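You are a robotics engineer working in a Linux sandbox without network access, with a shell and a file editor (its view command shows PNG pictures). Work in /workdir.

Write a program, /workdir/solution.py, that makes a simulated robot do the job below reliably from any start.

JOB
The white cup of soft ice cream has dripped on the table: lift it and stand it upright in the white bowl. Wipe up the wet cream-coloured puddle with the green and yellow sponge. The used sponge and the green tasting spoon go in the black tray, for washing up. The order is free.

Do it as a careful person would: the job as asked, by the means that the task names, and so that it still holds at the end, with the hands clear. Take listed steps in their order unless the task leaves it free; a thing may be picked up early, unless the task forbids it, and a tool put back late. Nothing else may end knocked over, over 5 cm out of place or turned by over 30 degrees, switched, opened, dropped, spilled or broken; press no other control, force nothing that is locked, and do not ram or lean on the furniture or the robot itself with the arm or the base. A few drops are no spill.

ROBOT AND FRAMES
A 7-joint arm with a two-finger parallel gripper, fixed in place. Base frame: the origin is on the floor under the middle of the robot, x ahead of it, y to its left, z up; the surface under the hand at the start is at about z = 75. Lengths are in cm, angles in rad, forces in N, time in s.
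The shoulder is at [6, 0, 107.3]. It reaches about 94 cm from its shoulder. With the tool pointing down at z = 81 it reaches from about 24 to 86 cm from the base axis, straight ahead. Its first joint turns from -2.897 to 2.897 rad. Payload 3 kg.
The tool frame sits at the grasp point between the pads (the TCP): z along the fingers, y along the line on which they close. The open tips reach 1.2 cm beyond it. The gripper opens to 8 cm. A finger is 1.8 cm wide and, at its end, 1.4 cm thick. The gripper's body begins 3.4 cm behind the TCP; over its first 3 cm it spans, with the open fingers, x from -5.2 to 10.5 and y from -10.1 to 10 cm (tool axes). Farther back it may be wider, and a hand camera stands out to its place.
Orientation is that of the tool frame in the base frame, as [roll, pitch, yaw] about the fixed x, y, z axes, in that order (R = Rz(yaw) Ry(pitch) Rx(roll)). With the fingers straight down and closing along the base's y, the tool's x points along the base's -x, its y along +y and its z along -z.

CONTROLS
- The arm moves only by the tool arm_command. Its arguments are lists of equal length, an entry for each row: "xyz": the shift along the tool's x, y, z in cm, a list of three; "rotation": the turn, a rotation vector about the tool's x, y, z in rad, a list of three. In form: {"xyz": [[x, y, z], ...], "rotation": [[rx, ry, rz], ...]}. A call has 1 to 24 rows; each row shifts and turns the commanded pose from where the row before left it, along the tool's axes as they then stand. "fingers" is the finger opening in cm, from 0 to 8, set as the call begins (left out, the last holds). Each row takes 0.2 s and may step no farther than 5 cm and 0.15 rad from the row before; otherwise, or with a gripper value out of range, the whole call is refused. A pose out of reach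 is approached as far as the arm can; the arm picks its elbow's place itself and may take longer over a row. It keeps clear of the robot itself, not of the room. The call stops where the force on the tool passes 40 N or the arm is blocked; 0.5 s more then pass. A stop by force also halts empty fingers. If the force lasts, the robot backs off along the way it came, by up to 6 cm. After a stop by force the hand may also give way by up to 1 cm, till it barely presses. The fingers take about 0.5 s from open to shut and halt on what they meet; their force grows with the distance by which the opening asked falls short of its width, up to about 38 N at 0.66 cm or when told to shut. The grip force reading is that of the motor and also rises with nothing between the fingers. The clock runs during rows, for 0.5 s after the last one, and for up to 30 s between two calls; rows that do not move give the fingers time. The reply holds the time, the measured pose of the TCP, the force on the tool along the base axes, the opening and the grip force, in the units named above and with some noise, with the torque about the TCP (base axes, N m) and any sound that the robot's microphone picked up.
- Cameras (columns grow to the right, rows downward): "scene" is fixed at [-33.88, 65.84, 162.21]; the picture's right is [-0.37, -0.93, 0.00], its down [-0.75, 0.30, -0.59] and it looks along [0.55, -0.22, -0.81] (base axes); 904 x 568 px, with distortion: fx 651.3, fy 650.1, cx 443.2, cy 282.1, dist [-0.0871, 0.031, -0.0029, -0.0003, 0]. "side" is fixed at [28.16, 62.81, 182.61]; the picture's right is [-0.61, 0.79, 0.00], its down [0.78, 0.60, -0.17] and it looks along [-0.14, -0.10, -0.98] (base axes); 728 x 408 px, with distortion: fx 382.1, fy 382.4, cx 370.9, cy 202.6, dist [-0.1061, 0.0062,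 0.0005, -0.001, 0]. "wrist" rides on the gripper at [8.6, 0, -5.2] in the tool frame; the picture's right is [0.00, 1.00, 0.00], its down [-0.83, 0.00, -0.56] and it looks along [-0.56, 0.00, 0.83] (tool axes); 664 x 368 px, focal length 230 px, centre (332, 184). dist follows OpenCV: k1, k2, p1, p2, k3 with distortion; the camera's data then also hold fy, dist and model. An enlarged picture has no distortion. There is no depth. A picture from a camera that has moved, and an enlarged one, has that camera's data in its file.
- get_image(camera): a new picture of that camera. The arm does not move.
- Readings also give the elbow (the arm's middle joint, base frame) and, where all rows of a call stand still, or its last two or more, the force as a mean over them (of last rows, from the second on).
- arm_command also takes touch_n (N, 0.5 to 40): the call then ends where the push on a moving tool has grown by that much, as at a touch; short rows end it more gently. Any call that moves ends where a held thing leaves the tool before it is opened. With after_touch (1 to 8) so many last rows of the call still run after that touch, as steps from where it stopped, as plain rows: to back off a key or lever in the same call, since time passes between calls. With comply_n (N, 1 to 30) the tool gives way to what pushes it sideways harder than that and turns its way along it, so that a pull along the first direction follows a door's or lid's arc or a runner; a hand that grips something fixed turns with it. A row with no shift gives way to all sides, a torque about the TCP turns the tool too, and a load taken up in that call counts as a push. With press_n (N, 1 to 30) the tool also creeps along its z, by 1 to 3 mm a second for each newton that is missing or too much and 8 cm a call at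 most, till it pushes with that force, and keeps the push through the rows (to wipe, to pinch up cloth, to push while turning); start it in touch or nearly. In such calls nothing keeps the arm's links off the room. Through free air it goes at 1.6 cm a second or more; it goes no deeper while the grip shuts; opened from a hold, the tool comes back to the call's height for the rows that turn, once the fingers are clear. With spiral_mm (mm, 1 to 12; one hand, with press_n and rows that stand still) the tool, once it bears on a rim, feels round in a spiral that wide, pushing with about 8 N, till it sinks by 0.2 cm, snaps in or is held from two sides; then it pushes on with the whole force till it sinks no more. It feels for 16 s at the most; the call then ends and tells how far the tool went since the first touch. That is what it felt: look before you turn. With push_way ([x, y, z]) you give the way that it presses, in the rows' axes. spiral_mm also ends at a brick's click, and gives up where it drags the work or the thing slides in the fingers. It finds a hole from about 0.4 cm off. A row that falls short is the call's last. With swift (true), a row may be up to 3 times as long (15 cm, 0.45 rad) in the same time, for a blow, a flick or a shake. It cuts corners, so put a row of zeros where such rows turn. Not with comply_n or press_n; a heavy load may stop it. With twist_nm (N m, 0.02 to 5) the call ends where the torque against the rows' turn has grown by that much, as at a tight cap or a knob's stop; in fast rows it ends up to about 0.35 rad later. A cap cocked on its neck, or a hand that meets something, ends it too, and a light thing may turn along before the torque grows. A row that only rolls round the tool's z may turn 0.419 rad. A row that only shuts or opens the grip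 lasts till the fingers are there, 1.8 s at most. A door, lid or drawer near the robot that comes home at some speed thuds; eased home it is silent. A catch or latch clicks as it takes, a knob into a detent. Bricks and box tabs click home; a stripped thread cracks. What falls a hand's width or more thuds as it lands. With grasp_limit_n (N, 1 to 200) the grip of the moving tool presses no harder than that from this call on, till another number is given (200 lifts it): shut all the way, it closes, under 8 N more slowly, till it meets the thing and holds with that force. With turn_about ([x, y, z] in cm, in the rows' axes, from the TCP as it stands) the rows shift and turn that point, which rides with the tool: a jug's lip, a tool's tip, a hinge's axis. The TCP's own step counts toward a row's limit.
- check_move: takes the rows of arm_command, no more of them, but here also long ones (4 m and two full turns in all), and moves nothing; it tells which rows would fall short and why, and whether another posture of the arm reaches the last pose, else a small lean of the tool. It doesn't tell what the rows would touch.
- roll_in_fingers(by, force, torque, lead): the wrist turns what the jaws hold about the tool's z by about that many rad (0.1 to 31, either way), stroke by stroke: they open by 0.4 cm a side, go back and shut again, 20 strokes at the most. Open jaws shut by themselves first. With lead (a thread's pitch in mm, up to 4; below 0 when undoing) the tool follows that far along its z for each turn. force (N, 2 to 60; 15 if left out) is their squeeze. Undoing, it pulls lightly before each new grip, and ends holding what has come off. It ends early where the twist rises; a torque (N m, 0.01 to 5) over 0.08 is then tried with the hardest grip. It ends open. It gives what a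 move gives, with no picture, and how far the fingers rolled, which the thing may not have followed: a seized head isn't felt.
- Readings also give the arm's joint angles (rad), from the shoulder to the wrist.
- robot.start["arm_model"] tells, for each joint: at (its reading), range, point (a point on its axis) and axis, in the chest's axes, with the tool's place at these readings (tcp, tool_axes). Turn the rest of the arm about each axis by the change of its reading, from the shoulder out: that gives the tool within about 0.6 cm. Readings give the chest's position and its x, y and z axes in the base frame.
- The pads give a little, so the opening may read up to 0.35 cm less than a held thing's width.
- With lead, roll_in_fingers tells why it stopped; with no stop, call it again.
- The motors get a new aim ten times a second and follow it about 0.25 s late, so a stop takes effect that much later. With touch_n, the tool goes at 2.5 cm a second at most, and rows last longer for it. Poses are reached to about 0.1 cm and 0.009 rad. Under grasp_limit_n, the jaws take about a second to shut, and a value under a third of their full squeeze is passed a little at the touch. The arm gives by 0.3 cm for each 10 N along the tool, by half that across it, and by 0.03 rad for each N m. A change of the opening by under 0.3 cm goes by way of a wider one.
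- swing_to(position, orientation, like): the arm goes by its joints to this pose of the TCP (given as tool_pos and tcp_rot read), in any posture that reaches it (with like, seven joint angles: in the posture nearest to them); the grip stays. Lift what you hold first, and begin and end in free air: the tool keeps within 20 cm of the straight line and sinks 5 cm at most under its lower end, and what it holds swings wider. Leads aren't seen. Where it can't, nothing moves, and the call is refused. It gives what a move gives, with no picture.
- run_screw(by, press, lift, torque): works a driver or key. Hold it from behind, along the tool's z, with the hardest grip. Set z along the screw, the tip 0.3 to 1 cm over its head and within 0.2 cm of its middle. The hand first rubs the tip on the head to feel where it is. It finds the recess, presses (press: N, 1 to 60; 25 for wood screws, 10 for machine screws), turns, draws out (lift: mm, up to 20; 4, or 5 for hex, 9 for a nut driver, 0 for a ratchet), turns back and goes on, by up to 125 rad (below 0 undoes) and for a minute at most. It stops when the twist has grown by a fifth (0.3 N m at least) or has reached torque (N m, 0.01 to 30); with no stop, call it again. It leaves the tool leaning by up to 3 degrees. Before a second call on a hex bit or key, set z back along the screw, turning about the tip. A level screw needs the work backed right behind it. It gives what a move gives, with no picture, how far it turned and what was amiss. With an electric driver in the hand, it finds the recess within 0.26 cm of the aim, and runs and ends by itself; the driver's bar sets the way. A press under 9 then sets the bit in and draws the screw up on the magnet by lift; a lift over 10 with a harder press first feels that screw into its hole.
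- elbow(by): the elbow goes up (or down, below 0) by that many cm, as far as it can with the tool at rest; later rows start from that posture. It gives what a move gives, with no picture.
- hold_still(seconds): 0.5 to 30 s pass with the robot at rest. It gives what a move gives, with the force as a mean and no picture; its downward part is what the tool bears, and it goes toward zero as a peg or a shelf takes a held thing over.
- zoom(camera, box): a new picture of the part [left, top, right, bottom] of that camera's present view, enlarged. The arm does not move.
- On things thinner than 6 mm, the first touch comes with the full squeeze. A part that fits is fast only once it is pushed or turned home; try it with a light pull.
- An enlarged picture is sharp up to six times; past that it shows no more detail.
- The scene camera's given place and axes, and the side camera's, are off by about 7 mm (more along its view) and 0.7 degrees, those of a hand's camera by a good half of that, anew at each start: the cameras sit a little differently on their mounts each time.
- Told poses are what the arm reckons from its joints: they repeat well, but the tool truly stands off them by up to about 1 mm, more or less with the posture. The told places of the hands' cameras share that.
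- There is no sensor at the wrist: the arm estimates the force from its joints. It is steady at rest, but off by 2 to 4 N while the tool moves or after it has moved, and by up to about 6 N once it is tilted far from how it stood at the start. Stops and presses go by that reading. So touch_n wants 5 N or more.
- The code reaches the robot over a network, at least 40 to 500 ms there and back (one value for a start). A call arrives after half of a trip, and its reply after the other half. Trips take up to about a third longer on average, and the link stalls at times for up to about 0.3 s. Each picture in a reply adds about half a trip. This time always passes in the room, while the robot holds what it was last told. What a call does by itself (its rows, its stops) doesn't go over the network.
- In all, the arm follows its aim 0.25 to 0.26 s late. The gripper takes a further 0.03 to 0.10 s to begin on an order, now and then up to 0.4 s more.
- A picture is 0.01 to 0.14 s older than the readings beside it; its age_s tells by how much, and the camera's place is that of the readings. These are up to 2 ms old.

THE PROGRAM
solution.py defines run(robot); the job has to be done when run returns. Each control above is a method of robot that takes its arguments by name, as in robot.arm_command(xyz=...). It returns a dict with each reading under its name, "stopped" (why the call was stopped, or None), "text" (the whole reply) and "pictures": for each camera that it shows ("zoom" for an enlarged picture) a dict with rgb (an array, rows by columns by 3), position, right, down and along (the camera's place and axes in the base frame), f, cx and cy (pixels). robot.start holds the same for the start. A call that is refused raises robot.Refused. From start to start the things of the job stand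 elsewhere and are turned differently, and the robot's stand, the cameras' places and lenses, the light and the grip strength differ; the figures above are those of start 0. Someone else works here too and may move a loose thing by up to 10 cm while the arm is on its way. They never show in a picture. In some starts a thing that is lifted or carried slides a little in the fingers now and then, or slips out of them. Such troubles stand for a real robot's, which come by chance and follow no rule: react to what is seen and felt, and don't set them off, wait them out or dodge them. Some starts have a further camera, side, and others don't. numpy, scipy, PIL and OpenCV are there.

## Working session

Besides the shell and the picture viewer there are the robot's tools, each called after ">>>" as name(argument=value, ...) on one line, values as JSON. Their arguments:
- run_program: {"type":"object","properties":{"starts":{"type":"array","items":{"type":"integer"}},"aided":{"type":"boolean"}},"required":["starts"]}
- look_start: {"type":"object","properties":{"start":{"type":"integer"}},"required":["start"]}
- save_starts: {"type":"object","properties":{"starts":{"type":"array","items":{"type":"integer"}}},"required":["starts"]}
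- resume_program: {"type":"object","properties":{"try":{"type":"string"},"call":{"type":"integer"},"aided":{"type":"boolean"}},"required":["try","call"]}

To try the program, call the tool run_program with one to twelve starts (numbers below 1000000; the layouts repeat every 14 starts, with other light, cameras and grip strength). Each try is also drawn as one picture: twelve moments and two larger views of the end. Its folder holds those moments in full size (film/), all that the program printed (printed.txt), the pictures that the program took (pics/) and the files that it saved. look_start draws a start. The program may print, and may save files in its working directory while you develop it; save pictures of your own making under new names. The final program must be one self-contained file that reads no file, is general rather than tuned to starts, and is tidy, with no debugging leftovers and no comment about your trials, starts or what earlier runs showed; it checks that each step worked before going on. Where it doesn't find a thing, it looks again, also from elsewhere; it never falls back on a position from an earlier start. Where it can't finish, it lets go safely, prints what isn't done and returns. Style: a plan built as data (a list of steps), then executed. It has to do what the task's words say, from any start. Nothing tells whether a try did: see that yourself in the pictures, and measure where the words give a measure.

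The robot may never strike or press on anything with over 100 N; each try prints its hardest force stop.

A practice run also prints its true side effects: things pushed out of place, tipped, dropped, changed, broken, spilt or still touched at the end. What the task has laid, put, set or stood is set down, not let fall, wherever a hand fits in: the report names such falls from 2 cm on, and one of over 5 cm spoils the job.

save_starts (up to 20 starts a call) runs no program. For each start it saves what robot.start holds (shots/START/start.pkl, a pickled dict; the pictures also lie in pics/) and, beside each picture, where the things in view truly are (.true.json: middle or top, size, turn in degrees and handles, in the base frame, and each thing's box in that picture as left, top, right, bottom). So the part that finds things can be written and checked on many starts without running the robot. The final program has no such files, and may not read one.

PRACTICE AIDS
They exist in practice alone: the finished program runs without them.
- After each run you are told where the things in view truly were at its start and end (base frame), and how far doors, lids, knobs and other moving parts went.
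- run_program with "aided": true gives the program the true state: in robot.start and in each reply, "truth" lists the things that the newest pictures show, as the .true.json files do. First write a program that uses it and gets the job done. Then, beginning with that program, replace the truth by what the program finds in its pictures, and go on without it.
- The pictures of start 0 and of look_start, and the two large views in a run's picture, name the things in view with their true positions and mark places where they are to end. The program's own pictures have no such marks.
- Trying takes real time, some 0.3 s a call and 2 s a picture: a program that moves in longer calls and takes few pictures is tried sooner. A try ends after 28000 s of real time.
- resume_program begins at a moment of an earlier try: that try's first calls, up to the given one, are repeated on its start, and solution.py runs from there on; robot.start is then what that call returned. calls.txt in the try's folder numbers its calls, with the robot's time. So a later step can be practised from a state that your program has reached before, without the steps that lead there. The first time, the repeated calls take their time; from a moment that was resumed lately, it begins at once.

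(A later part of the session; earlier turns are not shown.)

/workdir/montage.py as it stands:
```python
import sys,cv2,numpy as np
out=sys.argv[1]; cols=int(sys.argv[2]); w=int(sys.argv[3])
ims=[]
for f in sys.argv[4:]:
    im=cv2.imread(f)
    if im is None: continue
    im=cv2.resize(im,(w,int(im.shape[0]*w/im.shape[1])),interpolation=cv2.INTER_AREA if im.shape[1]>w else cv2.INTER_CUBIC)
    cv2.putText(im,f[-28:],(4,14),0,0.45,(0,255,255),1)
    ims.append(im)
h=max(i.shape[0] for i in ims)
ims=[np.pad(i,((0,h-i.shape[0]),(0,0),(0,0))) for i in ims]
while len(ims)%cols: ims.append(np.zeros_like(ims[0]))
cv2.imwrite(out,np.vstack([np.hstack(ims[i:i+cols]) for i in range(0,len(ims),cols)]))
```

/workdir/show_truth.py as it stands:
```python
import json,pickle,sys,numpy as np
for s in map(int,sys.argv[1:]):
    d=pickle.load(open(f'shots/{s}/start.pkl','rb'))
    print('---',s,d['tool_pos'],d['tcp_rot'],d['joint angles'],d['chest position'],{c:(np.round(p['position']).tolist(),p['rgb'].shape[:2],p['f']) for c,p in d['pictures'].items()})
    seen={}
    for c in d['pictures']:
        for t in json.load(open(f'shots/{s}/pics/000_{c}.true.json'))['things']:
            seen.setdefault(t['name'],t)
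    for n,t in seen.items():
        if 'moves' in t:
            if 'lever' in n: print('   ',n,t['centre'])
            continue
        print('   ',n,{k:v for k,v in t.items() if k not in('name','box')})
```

View /workdir/v/a.png

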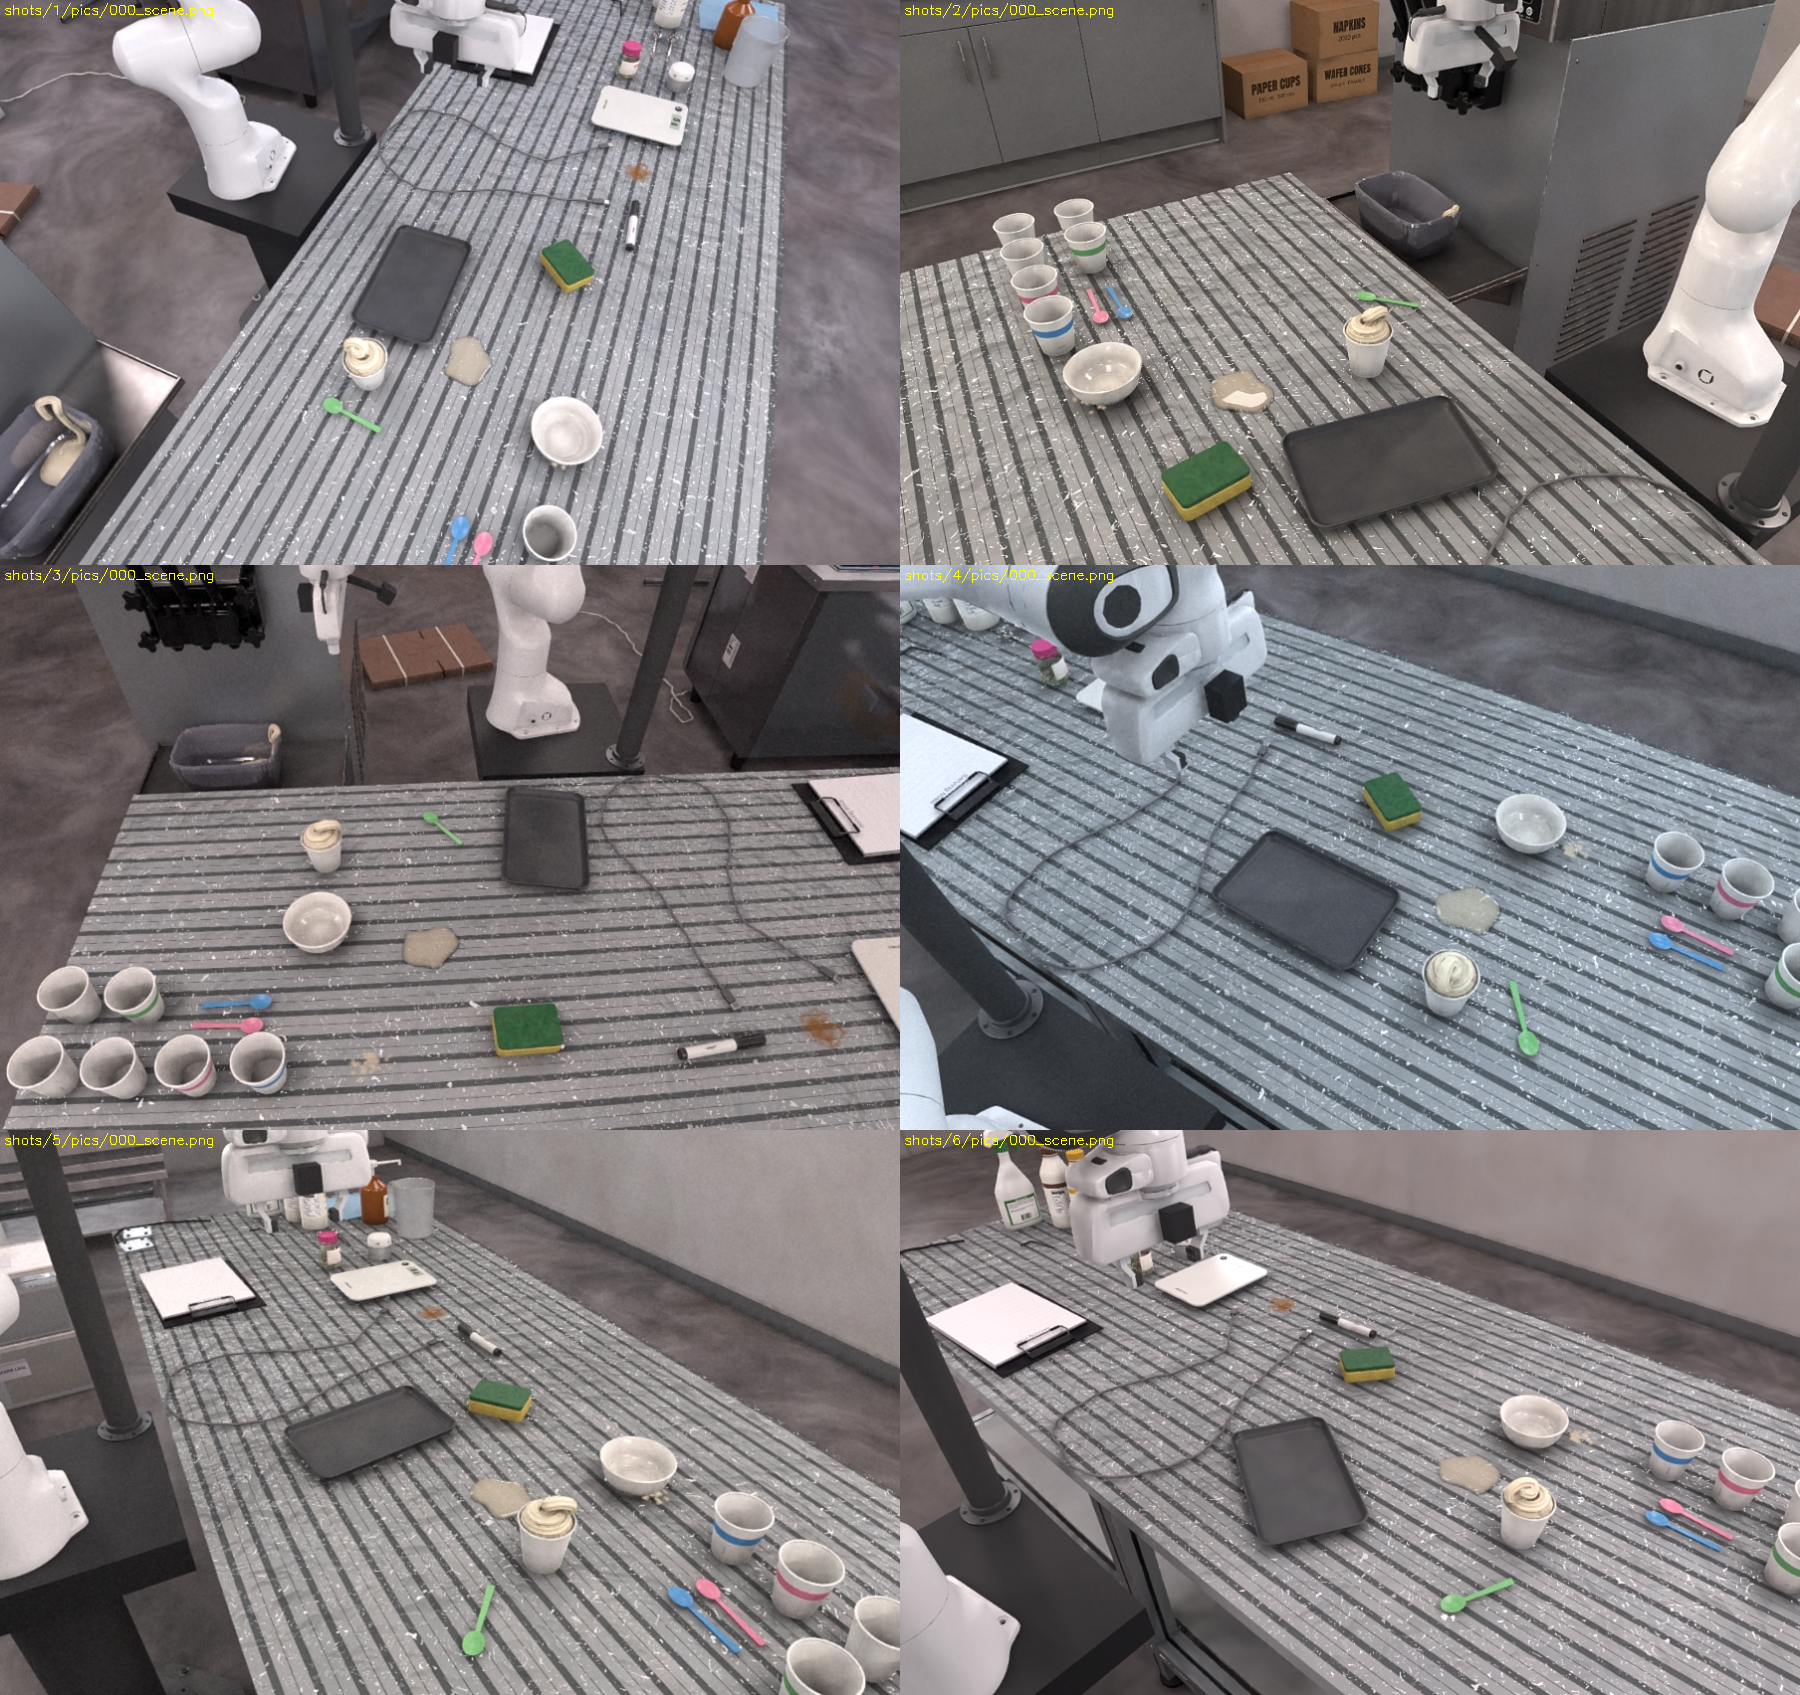

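View /workdir/v/b.png

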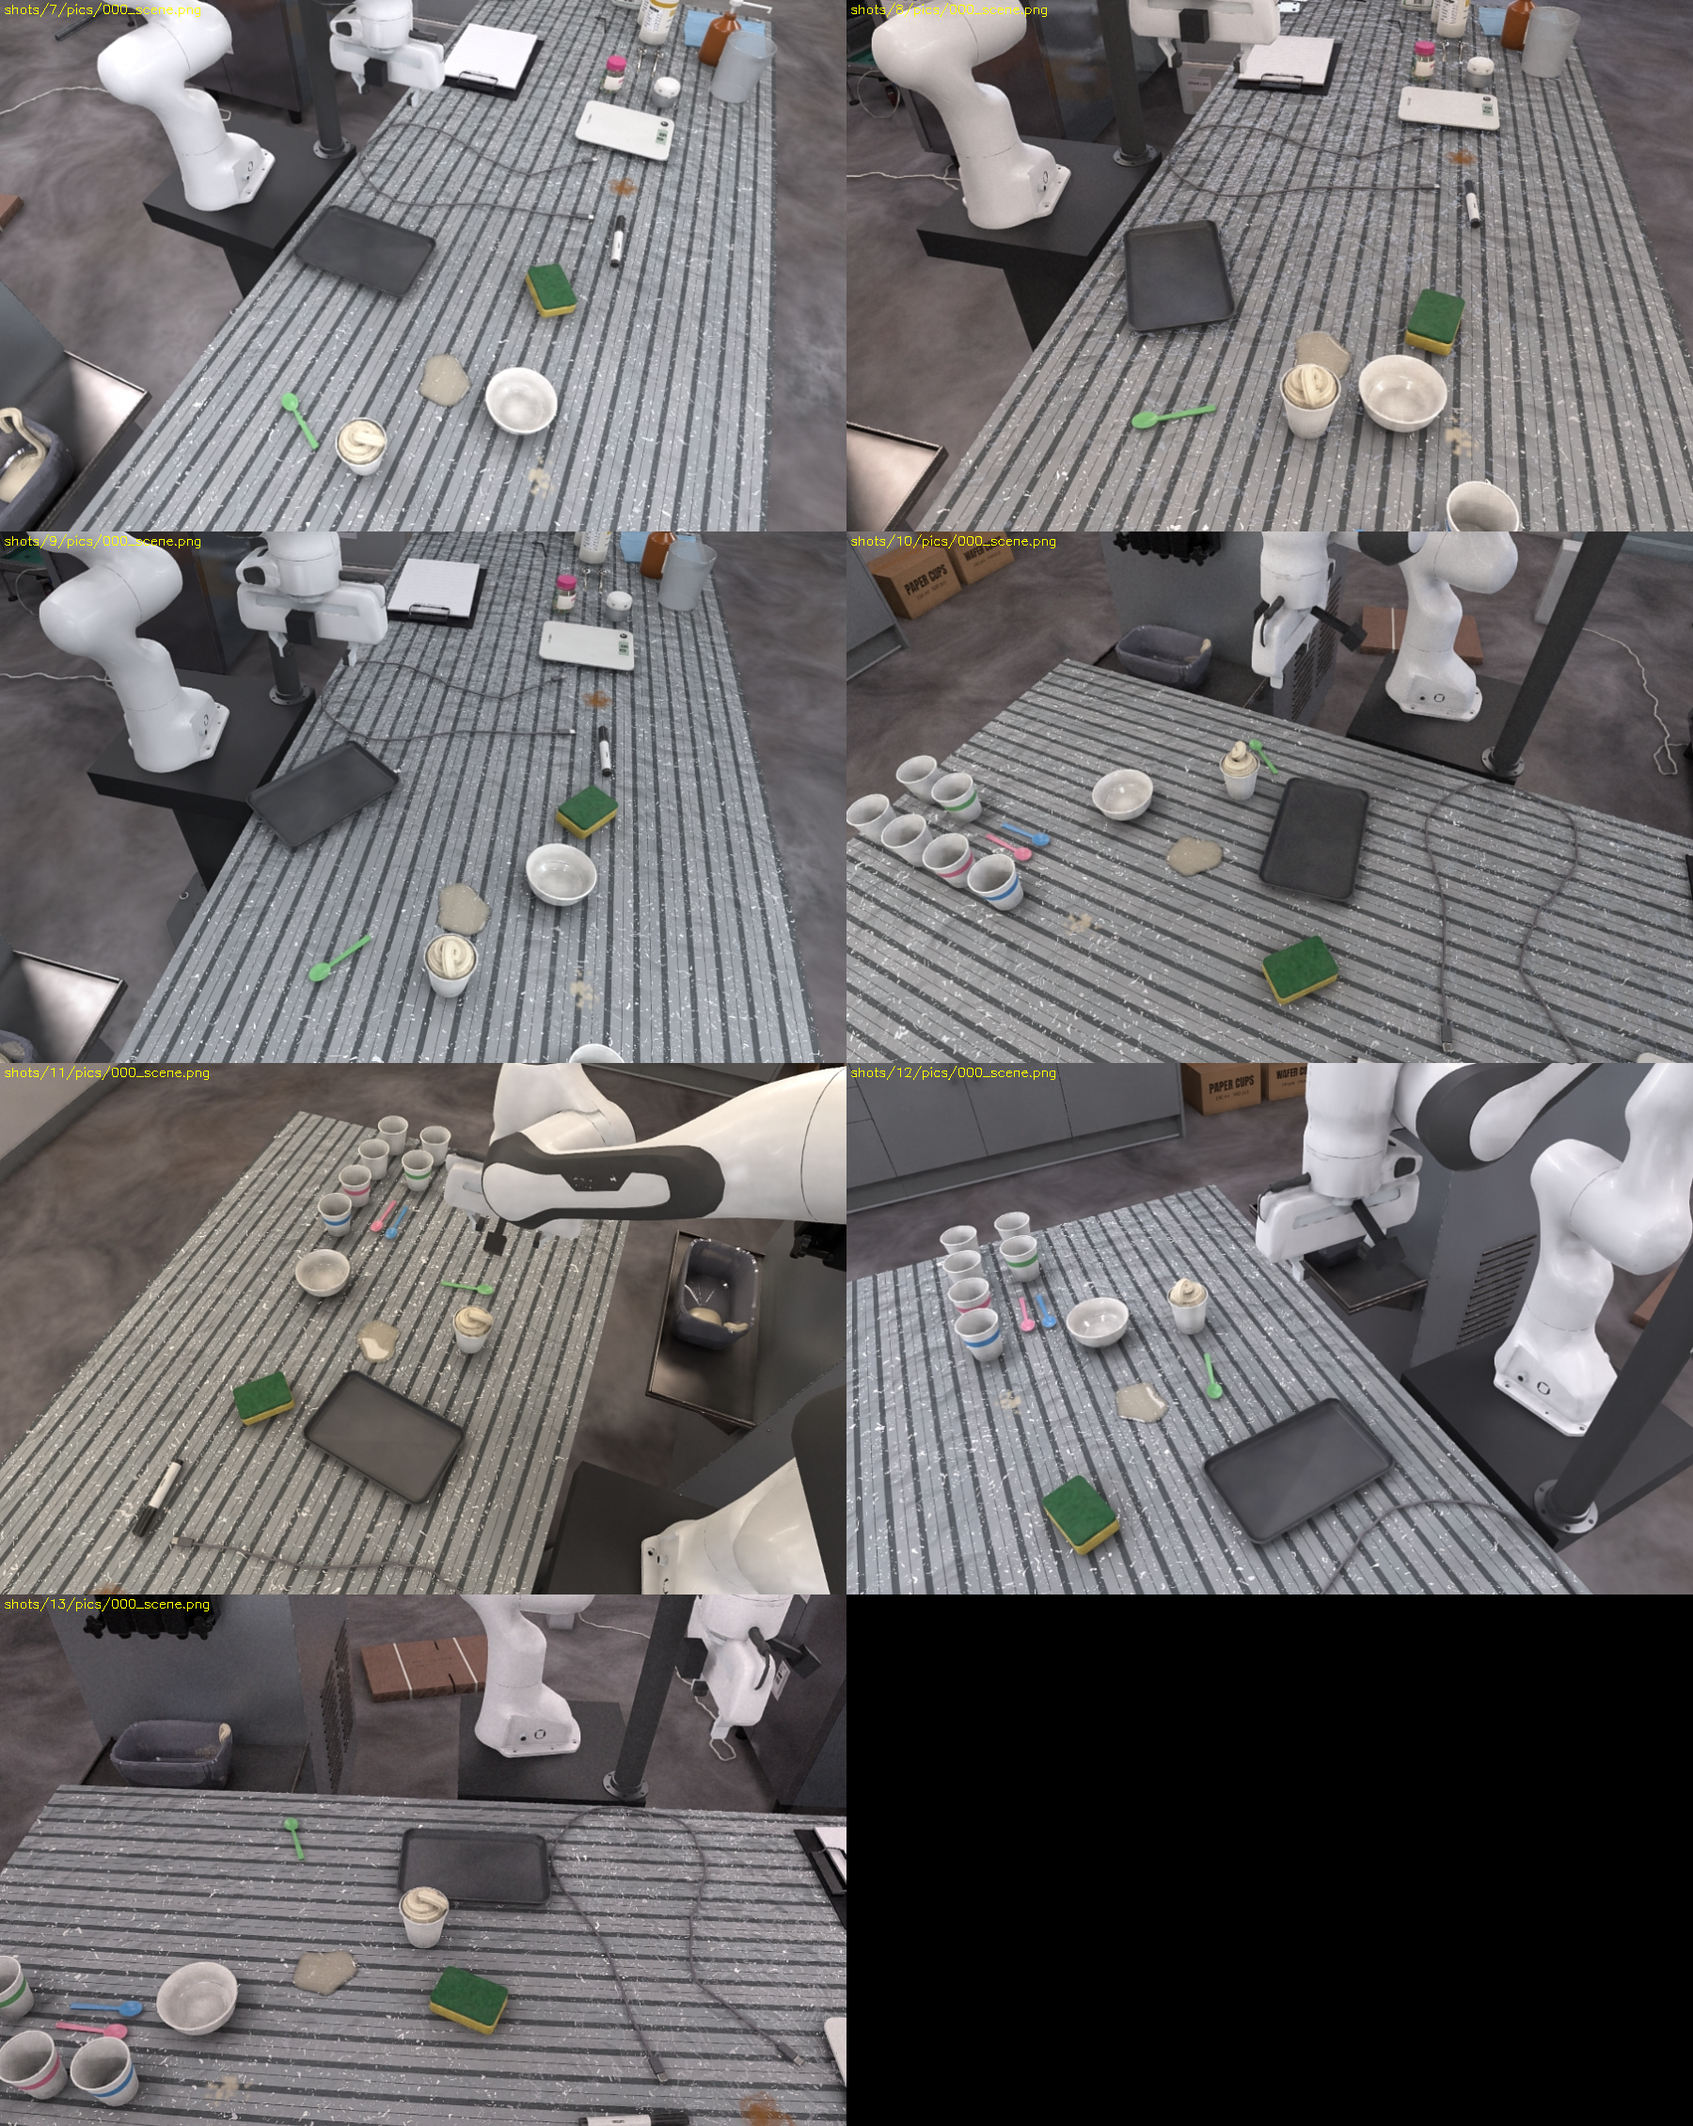

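```bash
cd /workdir; cat > solution.py <<'E'
import numpy as np, pickle
from scipy.spatial.transform import Rotation as Rot
def proj(p,P):
    d=np.asarray(P,float)-p['position']
    x,y=d@p['right']/(d@p['along']),d@p['down']/(d@p['along'])
    if 'dist' in p:
        k=p['dist'];r2=x*x+y*y;s=1+k[0]*r2+k[1]*r2*r2
        x,y=x*s,y*s
    return p['cx']+p['f']*x,p['cy']+p.get('fy',p['f'])*y
def tool(yaw,tilt):
    z=np.array([np.cos(yaw)*np.sin(tilt),np.sin(yaw)*np.sin(tilt),-np.cos(tilt)])
    y=np.array([-np.sin(yaw),np.cos(yaw),0])
    return np.column_stack([np.cross(y,z),y,z])
def run(robot):
    st=[robot.start]
    T={t['name']:t for t in robot.start['truth']}
    print(robot.start['truth'])
    def go(p,R,**k):
        p0=np.array(st[0]['tool_pos']);R0=Rot.from_euler('xyz',st[0]['tcp_rot']).as_matrix()
        rv=Rot.from_matrix(R0.T@R).as_rotvec()
        n=int(max(1,np.ceil(np.linalg.norm(p-p0)/4),np.ceil(np.linalg.norm(rv)/.14)))
        xyz=[];Rc=R0
        for i in range(n):
            xyz.append((Rc.T@(p-p0)/n).tolist());Rc=Rc@Rot.from_rotvec(rv/n).as_matrix()
        st[0]=robot.arm_command(xyz=xyz,rotation=[(rv/n).tolist()]*n,**k)
        print(np.round(p,2),st[0]['text'],list(st[0].keys()),list(st[0]['pictures']))
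    out={}
    for n in ['small white ice cream cup','sundae bowl','tasting spoon','sponge']:
        u,v=proj(robot.start['pictures']['scene'],T[n]['centre'])
        r=robot.zoom(camera='scene',box=[int(u-75),int(v-55),int(u+75),int(v+55)])
        print(r['text'],{k:(v if k!='rgb' else v.shape) for k,v in r['pictures']['zoom'].items()})
        out[n]=r['pictures']['zoom']
    c=np.array(T['small white ice cream cup']['centre'])
    yaw=np.arctan2(c[1],c[0]-6)
    go(np.array([c[0],c[1],100.]),tool(yaw,0))
    out['a']=robot.get_image(camera='wrist')['pictures']['wrist']
    r=robot.zoom(camera='wrist',box=[232,60,432,260])
    print(r['text'],{k:(v if k!='rgb' else v.shape) for k,v in r['pictures']['zoom'].items()})
    R=tool(yaw,np.radians(45))
    go(np.array([c[0],c[1],81.])-R[:,2]*14,R)
    out['b']=robot.get_image(camera='wrist')['pictures']['wrist']
    r=robot.zoom(camera='wrist',box=[232,60,432,260])
    robot.get_image(camera='scene')
    print(robot.check_move(xyz=[[0,0,80]],rotation=[[0,0,0]]))
    pickle.dump(out,open('out.pkl','wb'))
E
```

```text
(no output)
```

>>> run_program(starts=[2], aided=true)

```text
start 2: the program ran to its end; ended at 8 s after 12 calls; force stops 0; side effects: sponge was laid on the spill, not wiped over it; picture: runs/002_start2/film.png
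truly, at the start (base frame, cm): small white ice cream cup middle [30.3, 45.5, 80.4], turned 89.0 degrees; sundae bowl middle [45.2, 80.6, 77.3], turned 133.0 degrees; tasting spoon middle [42.4, 33.3, 75.2], turned 43.0 degrees; serving tray middle [13.2, 53.5, 75.8], turned -12.0 degrees; sponge middle [21.3, 75.1, 76.6]; reset key middle [59.2, -7.7, 114.8], slid to -0.0 (shut 0.0, open 0.2); firm key middle [61.5, -7.7, 114.8], slid to -0.0 (shut 0.0, open 0.2); upper right head knob middle [69.3, -3.9, 103.8], turned to 0.0 degrees (shut 0.0, open 180.0); vanilla lever middle [74.5, 1.5, 111.0], turned to -0.0 degrees (shut 0.0, open 40.0); lower right head knob middle [69.3, -3.9, 94.7], turned to 0.0 degrees (shut 0.0, open 180.0); twist lever middle [80.7, 1.5, 111.0], turned to -0.0 degrees (shut 0.0, open 40.0); chocolate lever middle [87.0, 1.5, 111.0], turned to -0.0 degrees (shut 0.0, open 40.0)
truly, at the end (base frame, cm): small white ice cream cup middle [30.3, 45.5, 80.4], turned 89.0 degrees; sundae bowl middle [45.2, 80.6, 77.3], turned 133.0 degrees; tasting spoon middle [42.4, 33.3, 75.2], turned 43.0 degrees; serving tray middle [13.2, 53.5, 75.8], turned -12.0 degrees; sponge middle [21.3, 75.1, 76.6]; grey data lead middle [-14.5, 47.1, 75.2]
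truly, parts that move: reset key slides from 0 (shut) to 2 (open) mm: -0 at the start, -0 to -0 on the way, -0 at the end; firm key slides from 0 (shut) to 2 (open) mm: -0 at the start, -0 to -0 on the way, -0 at the end; upper right head knob turns from 0 (shut) to 180 (open) degrees: 0 at the start, 0 to 0 on the way, 0 at the end; vanilla lever turns from 0 (shut) to 40 (open) degrees: -0 at the start, -0 to -0 on the way, -0 at the end; lower right head knob turns from 0 (shut) to 180 (open) degrees: 0 at the start, 0 to 0 on the way, 0 at the end; twist lever turns from 0 (shut) to 40 (open) degrees: -0 at the start, -0 to -0 on the way, -0 at the end; chocolate lever turns from 0 (shut) to 40 (open) degrees: -0 at the start, -0 to -0 on the way, -0 at the end
0, 0.0], [0.0, 0.0, 1.0]] ['stopped', 'text', 'time_s', 'tool_pos', 'tcp_rot', 'contact_force', 'ft_torque', 'opening', 'finger_force', 'joint angles', 'elbow', "joints allow a turn about the tool's z of", 'chest position', 'chest axes', 'truth', 'pictures'] []
1.84 times; it has an f, cx and cy of its own {'position': array([ 26.08,  37.95, 105.25]), 'right': array([-0.8839,  0.4676,  0.0011]), 'down': array([0.3867, 0.7297, 0.5639]), 'along': array([ 0.263 ,  0.4988, -0.8258]), 'f': 423.9, 'cx': 332.0, 'cy': 228.2, 'age_s': 0.115, 'rgb': (368, 664, 3)}
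[25.64 36.77 90.9 ] time_s: 7.6
tool_pos: [25.67, 36.63, 90.97]
tcp_rot: [-3.141, 0.785, -2.065]
contact_force: [1.0, 0.6, -0.7]
ft_torque: [0.09, 0.0, -0.08]
opening: 8.01
finger_force: 0.2
joint angles: [-0.141, -0.646, 1.513, 2.766, 2.477, 0.449, -1.88]
elbow: [-11.3, 10.79, 132.79]
joints allow a turn about the tool's z of: [4.712, 0.0]
chest position: [-0.01, 0.0, 107.28]
chest axes: [[1.0, 0.0, 0.0001], [0.0, 1.0, 0.0], [-0.0001, 0.0, 1.0]] ['stopped', 'text', 'time_s', 'tool_pos', 'tcp_rot', 'contact_force', 'ft_torque', 'opening', 'finger_force', 'joint angles', 'elbow', "joints allow a turn about the tool's z of", 'chest position', 'chest axes', 'truth', 'pictures'] []
{'stopped': None, 'text': 'would fall short: row 1 (row 1: joint 2 at its end (1 is at the shoulder); short by 32.0 cm and 0.0 rad; no clear posture reaches the last pose from here)', 'would fall short': 'row 1 (row 1: joint 2 at its end (1 is at the shoulder); short by 32.0 cm and 0.0 rad; no clear posture reaches the last pose from here)', 'truth': [{'name': 'small white ice cream cup', 'centre': [30.3, 45.5, 80.4], 'size': [6.9, 6.9, 10.8], 'yaw': 89.0, 'tilt': 0, 'foot_top_z': [75.0, 85.8]}, {'name': 'sundae bowl', 'centre': [45.2, 80.6, 77.3], 'size': [11.0, 10.7, 4.6], 'yaw': 133.0, 'tilt': 0, 'foot_top_z': [75.0, 79.6]}, {'name': 'tasting spoon', 'centre': [42.4, 33.3, 75.2], 'size': [10.8, 2.5, 0.5], 'yaw': 43.0, 'tilt': 0, 'foot_top_z': [75.0, 75.5]}, {'name': 'serving tray', 'centre': [13.2, 53.5, 75.8], 'size': [16.0, 25.0, 1.6], 'yaw': -12.0, 'tilt': 0, 'foot_top_z': [75.0, 76.6]}, {'name': 'sponge', 'centre': [21.3, 75.1, 76.6], 'corners': [[18.8, 70.3, 75.3], [24.8, 71.0, 75.3], [23.8, 79.9, 76.7], [17.9, 79.2, 75.3]], 'top_z': 78.2}, {'name': 'grey data lead', 'centre': [-14.5, 47.1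, 75.2], 'corners': [[-23.3, 26.7, 75.2], [-4.6, 28.9, 75.2], [-11.0, 75.5, 75.2], [-29.0, 73.0, 75.2]], 'top_z': 75.2}], 'pictures': {}}
```

```bash
cd /workdir; ls -R runs/002_start2 | head -60; cat runs/002_start2/calls.txt | cut -c1-200; grep -v "^\[{" runs/002_start2/printed.txt | cut -c1-400 | head -24; python3 montage.py v/a.png 3 600 runs/002_start2/pics/*[1-9]*_*.png
```

```text
runs/002_start2:
calls.txt
film
film.png
out.pkl
pics
printed.txt
solution.py

runs/002_start2/film:
00_0s.png
01_0s.png
02_8s.png
03_8s.png
04_8s.png
05_8s.png
06_8s.png
07_8s.png
08_8s.png
09_8s.png
10_8s.png
11_8s.png

runs/002_start2/pics:
000_scene.json
000_scene.png
000_side.json
000_side.png
000_wrist.json
000_wrist.png
001_zoom.json
001_zoom.png
002_zoom.json
002_zoom.png
003_zoom.json
003_zoom.png
004_zoom.json
004_zoom.png
006_wrist.json
006_wrist.png
007_zoom.json
007_zoom.png
010_wrist.json
010_wrist.png
011_zoom.json
011_zoom.png
012_scene.json
012_scene.png
1 0.1 s zoom
2 0.2 s zoom
3 0.3 s zoom
4 0.5 s zoom
5 3.1 s arm_command
6 3.2 s get_image
7 3.3 s zoom
8 7.6 s arm_command
9 7.7 s get_image
10 7.8 s zoom
11 7.9 s get_image
12 8.1 s check_move
5.14 times; it has an f, cx and cy of its own {'position': array([-35.1 ,  91.2 , 146.45]), 'right': array([-0.5182, -0.8552,  0.    ]), 'down': array([-0.489 ,  0.2963, -0.8204]), 'along': array([ 0.7016, -0.4251, -0.5718]), 'f': 3669.4, 'cx': 266.5, 'cy': -20.1, 'age_s': 0.117, 'rgb': (571, 904, 3)}
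5.02 times; it has an f, cx and cy of its own {'position': array([-35.1 ,  91.2 , 146.45]), 'right': array([-0.5182, -0.8552,  0.    ]), 'down': array([-0.489 ,  0.2963, -0.8204]), 'along': array([ 0.7016, -0.4251, -0.5718]), 'f': 3583.1, 'cx': 1620.6, 'cy': -227.5, 'age_s': 0.113, 'rgb': (571, 904, 3)}
5.16 times; it has an f, cx and cy of its own {'position': array([-35.1 ,  91.2 , 146.45]), 'right': array([-0.5182, -0.8552,  0.    ]), 'down': array([-0.489 ,  0.2963, -0.8204]), 'along': array([ 0.7016, -0.4251, -0.5718]), 'f': 3677.9, 'cx': 168.0, 'cy': 181.3, 'age_s': 0.119, 'rgb': (571, 904, 3)}
4.96 times; it has an f, cx and cy of its own {'position': array([-35.1 ,  91.2 , 146.45]), 'right': array([-0.5182, -0.8552,  0.    ]), 'down': array([-0.489 ,  0.2963, -0.8204]), 'along': array([ 0.7016, -0.4251, -0.5718]), 'f': 3540.3, 'cx': 1093.8, 'cy': -739.8, 'age_s': 0.115, 'rgb': (571, 904, 3)}
[ 30.3  45.5 100. ] time_s: 3.1
tool_pos: [30.19, 45.54, 99.95]
tcp_rot: [-3.142, 0.002, -2.058]
contact_force: [-0.9, -1.4, -1.3]
ft_torque: [0.15, -0.1, -0.02]
opening: 8.01
finger_force: 0.0
joint angles: [0.752, -0.009, 0.33, 2.276, 0.003, 0.873, -0.003]
elbow: [9.69, 7.1, 139.02]
joints allow a turn about the tool's z of: [1.92, -3.491]
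chest position: [-0.01, 0.0, 107.28]
chest axes: [[1.0, 0.0001, 0.0], [-0.0001, 1.0, 0.0], [0.0, 0.0, 1.0]] ['stopped', 'text', 'time_s', 'tool_pos', 'tcp_rot', 'contact_force', 'ft_torque', 'opening', 'finger_force', 'joint angles', 'elbow', "joints allow a turn about the tool's z of", 'chest position', 'chest axes', 'truth', 'pictures'] []
1.84 times; it has an f, cx and cy of its own {'position': array([ 26.08,  37.95, 105.25]), 'right': array([-0.8839,  0.4676,  0.0011]), 'down': array([0.3867, 0.7297, 0.5639]), 'along': array([ 0.263 ,  0.4988, -0.8258]), 'f': 423.9, 'cx': 332.0, 'cy': 228.2, 'age_s': 0.115, 'rgb': (368, 664, 3)}
[25.64 36.77 90.9 ] time_s: 7.6
tool_pos: [25.67, 36.63, 90.97]
tcp_rot: [-3.141, 0.785, -2.065]
contact_force: [1.0, 0.6, -0.7]
ft_torque: [0.09, 0.0, -0.08]
opening: 8.01
finger_force: 0.2
```

View /workdir/v/a.png

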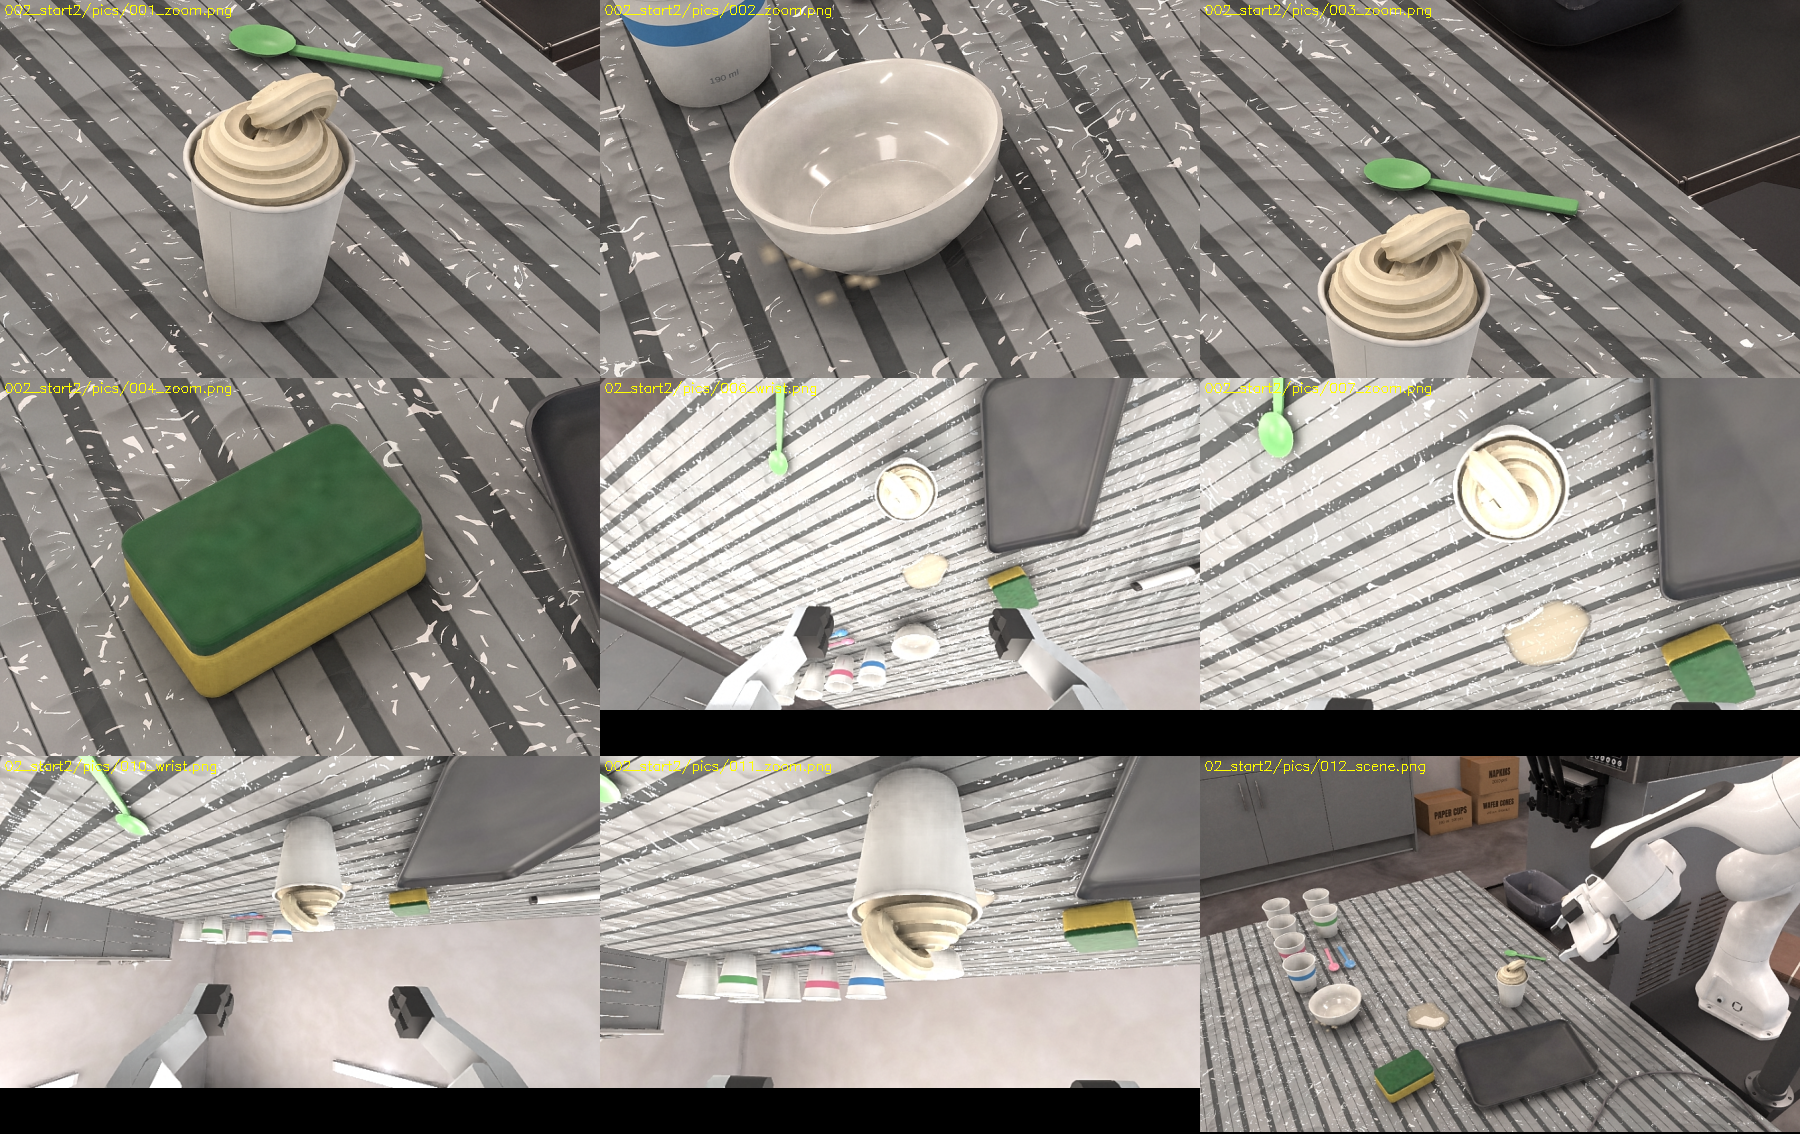

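```bash
cd /workdir
cat > kin.py <<'E'
import numpy as np,pickle
from scipy.spatial.transform import Rotation as Rot
def rod(a,t):
    K=np.array([[0,-a[2],a[1]],[a[2],0,-a[0]],[-a[1],a[0],0]]);return np.eye(3)+np.sin(t)*K+(1-np.cos(t))*K@K
class Arm:
    def __init__(s,st):
        m=st['arm_model'];o=np.array(st['chest position'])
        s.at=np.array(m['at']);s.lim=np.array(m['range']);s.pt=np.array(m['point'])+o
        s.ax=np.array(m['axis']);s.ax/=np.linalg.norm(s.ax,axis=1)[:,None];s.tcp=np.array(m['tcp'])+o;s.R=np.array(m['tool_axes']).T
    def fk(s,q):
        R=np.eye(3);t=np.zeros(3);P=[];A=[]
        for i in range(7):
            P.append(R@s.pt[i]+t);A.append(R@s.ax[i])
            Q=rod(s.ax[i],q[i]-s.at[i]);t=t+R@(s.pt[i]-Q@s.pt[i]);R=R@Q
        return R@s.tcp+t,R@s.R,np.array(P),np.array(A)
    def ik(s,p,R,q,fix3=None,it=60):
        q=np.array(q,float)
        if fix3 is not None:q[2]=fix3
        for _ in range(it):
            a,B,P,A=s.fk(q)
            e=np.r_[(p-a)/30,Rot.from_matrix(R@B.T).as_rotvec()]
            if np.abs(e).max()<3e-4:return q,True
            J=np.vstack([np.cross(A,a-P).T/30,A.T])
            if fix3 is not None:J[:,2]=0
            d=J.T@np.linalg.solve(J@J.T+1e-4*np.eye(6),e)
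            q=np.clip(q+d*min(1,.3/np.abs(d).max()),s.lim[:,0],s.lim[:,1])
        return q,False
def tool(az,tilt,flip=True):
    z=np.array([np.cos(az)*np.sin(tilt),np.sin(az)*np.sin(tilt),-np.cos(tilt)])
    y=np.array([-np.sin(az),np.cos(az),0])*(-1 if flip else 1)
    return np.column_stack([np.cross(y,z),y,z])
if __name__=='__main__':
    np.set_printoptions(precision=2,suppress=True,linewidth=150)
    A=Arm(pickle.load(open('shots/2/start.pkl','rb')))
    a,B,P,_=A.fk([-0.141, -0.646, 1.513, 2.766, 2.477, 0.449, -1.88]);print(a,Rot.from_matrix(B).as_euler('xyz'),P[3])
    print(A.fk(np.zeros(7)))
    for tilt in (35,45,55,65,75):
        for r in (40,45,50,55,60,70,88,90,92):
            out=[]
            for z in (82,90):
                q,ok=A.ik(np.array([6,r,z]),tool(np.pi/2,np.radians(tilt)),[1.57,.5,0,2,0,.3,-3.14],0)
                out.append(str(q[[1,3,5]])+('ok' if ok else 'NO'))
            print(tilt,r,*out)
E
python3 kin.py
cat > fit0.py <<'E'
import pickle,numpy as np,cv2
o=pickle.load(open('runs/002_start2/out.pkl','rb'))
ims=[]
for k,(x0,y0,x1,y1) in (('small white ice cream cup',(230,70,580,520)),('sundae bowl',(170,50,640,500))):
    im=cv2.resize(o[k]['rgb'][y0:y1,x0:x1,::-1],None,fx=2,fy=2,interpolation=cv2.INTER_CUBIC).copy()
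    for x in range((x0//50+1)*50,x1,50):
        cv2.line(im,((x-x0)*2,0),((x-x0)*2,12),(0,0,255));cv2.putText(im,str(x),((x-x0)*2,24),0,.45,(0,0,255))
    for y in range((y0//50+1)*50,y1,50):
        cv2.line(im,(0,(y-y0)*2),(12,(y-y0)*2),(0,0,255));cv2.putText(im,str(y),(14,(y-y0)*2),0,.45,(0,0,255))
    ims.append(im)
cv2.imwrite('v/a.png',np.hstack(ims))
E
python3 fit0.py
```

```text
[25.67 36.61 90.93] [-3.14  0.78 -2.06] [-11.31  10.77 132.8 ]
(array([ -2.82,  -0.01, 197.98]), array([[ 1., -0., -0.],
       [ 0.,  1., -0.],
       [ 0.,  0.,  1.]]), array([[  5.99,   0.  , 107.28],
       [  5.99,   0.  , 107.28],
       [  5.99,   0.  , 138.88],
       [ 14.24,   0.  , 138.88],
       [  5.98,  -0.  , 177.28],
       [  5.98,  -0.  , 177.28],
       [ -2.81,  -0.01, 187.98]]), array([[ 0.,  0.,  1.],
       [ 0.,  1.,  0.],
       [ 0., -0.,  1.],
       [-0.,  1.,  0.],
       [-0., -0.,  1.],
       [-0.,  1.,  0.],
       [-0., -0.,  1.]]))
35 40 [ 0.38  2.94 -0.58]NO [-0.01  3.03 -0.48]ok
35 45 [ 0.41  2.8  -0.58]NO [ 0.08  2.88 -0.43]ok
35 50 [ 0.46  2.65 -0.58]ok [ 0.17  2.72 -0.36]ok
35 55 [ 0.51  2.5  -0.48]ok [ 0.26  2.56 -0.29]ok
35 60 [ 0.57  2.34 -0.38]ok [ 0.35  2.4  -0.22]ok
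35 70 [ 0.73  1.97 -0.18]ok [ 0.55  2.03 -0.05]ok
35 88 [1.27 0.91 0.36]ok [1.09 1.03 0.42]ok
35 90 [1.65 0.19 0.69]NO [1.23 0.77 0.54]ok
35 92 [1.64 0.2  0.69]NO [1.53 0.2  0.79]NO
45 40 [ 0.47  3.01 -0.58]NO [ 0.13  3.04 -0.58]NO
45 45 [ 0.51  2.85 -0.58]NO [ 0.2   2.91 -0.58]NO
45 50 [ 0.55  2.68 -0.58]NO [ 0.27  2.76 -0.58]NO
45 55 [ 0.6   2.52 -0.58]NO [ 0.34  2.6  -0.58]NO
45 60 [ 0.65  2.35 -0.58]NO [ 0.41  2.44 -0.5 ]ok
45 70 [ 0.79  2.   -0.44]ok [ 0.59  2.08 -0.32]ok
45 88 [1.26 1.02 0.08]ok [1.07 1.16 0.13]ok
45 90 [1.39 0.76 0.2 ]ok [1.17 0.97 0.22]ok
45 92 [1.69 0.2  0.46]NO [1.35 0.63 0.38]ok
55 40 [ 0.56  3.04 -0.58]NO [ 0.25  3.04 -0.58]NO
55 45 [ 0.57  2.93 -0.58]NO [ 0.29  2.97 -0.58]NO
55 50 [ 0.62  2.74 -0.58]NO [ 0.36  2.8  -0.58]NO
55 55 [ 0.67  2.56 -0.58]NO [ 0.43  2.63 -0.58]NO
55 60 [ 0.73  2.38 -0.58]NO [ 0.5   2.46 -0.58]NO
55 70 [ 0.87  2.   -0.58]NO [ 0.66  2.1  -0.57]ok
55 88 [ 1.31  1.03 -0.16]ok [ 1.1   1.2  -0.12]ok
55 90 [ 1.44  0.78 -0.04]ok [ 1.19  1.03 -0.04]ok
55 92 [1.73 0.22 0.22]NO [1.33 0.77 0.08]ok
65 40 [ 0.65  3.04 -0.58]NO [ 0.37  3.04 -0.58]NO
65 45 [ 0.6   3.04 -0.58]NO [ 0.36  3.04 -0.58]NO
65 50 [ 0.66  2.84 -0.58]NO [ 0.42  2.88 -0.58]NO
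65 55 [ 0.72  2.64 -0.58]NO [ 0.49  2.69 -0.58]NO
65 60 [ 0.79  2.43 -0.58]NO [ 0.57  2.5  -0.58]NO
65 70 [ 0.94  2.   -0.58]NO [ 0.74  2.1  -0.58]NO
65 88 [ 1.41  0.94 -0.35]ok [ 1.18  1.17 -0.34]ok
65 90 [ 1.6   0.57 -0.17]ok [ 1.27  0.99 -0.25]ok
65 92 [ 1.59  0.54 -0.13]NO [ 1.42  0.7  -0.11]ok
75 40 [ 0.74  3.04 -0.58]NO [ 0.47  3.04 -0.58]NO
75 45 [ 0.68  3.04 -0.58]NO [ 0.45  3.04 -0.58]NO
75 50 [ 0.67  2.97 -0.58]NO [ 0.45  2.99 -0.58]NO
75 55 [ 0.75  2.75 -0.58]NO [ 0.54  2.78 -0.58]NO
75 60 [ 0.83  2.52 -0.58]NO [ 0.62  2.57 -0.58]NO
75 70 [ 1.    2.02 -0.58]NO [ 0.81  2.12 -0.58]NO
75 88 [ 1.62  0.66 -0.44]ok [ 1.29  1.06 -0.52]ok
75 90 [ 1.64  0.56 -0.39]NO [ 1.41  0.83 -0.41]ok
75 92 [ 1.62  0.5  -0.36]NO [ 1.5   0.65 -0.32]NO
```

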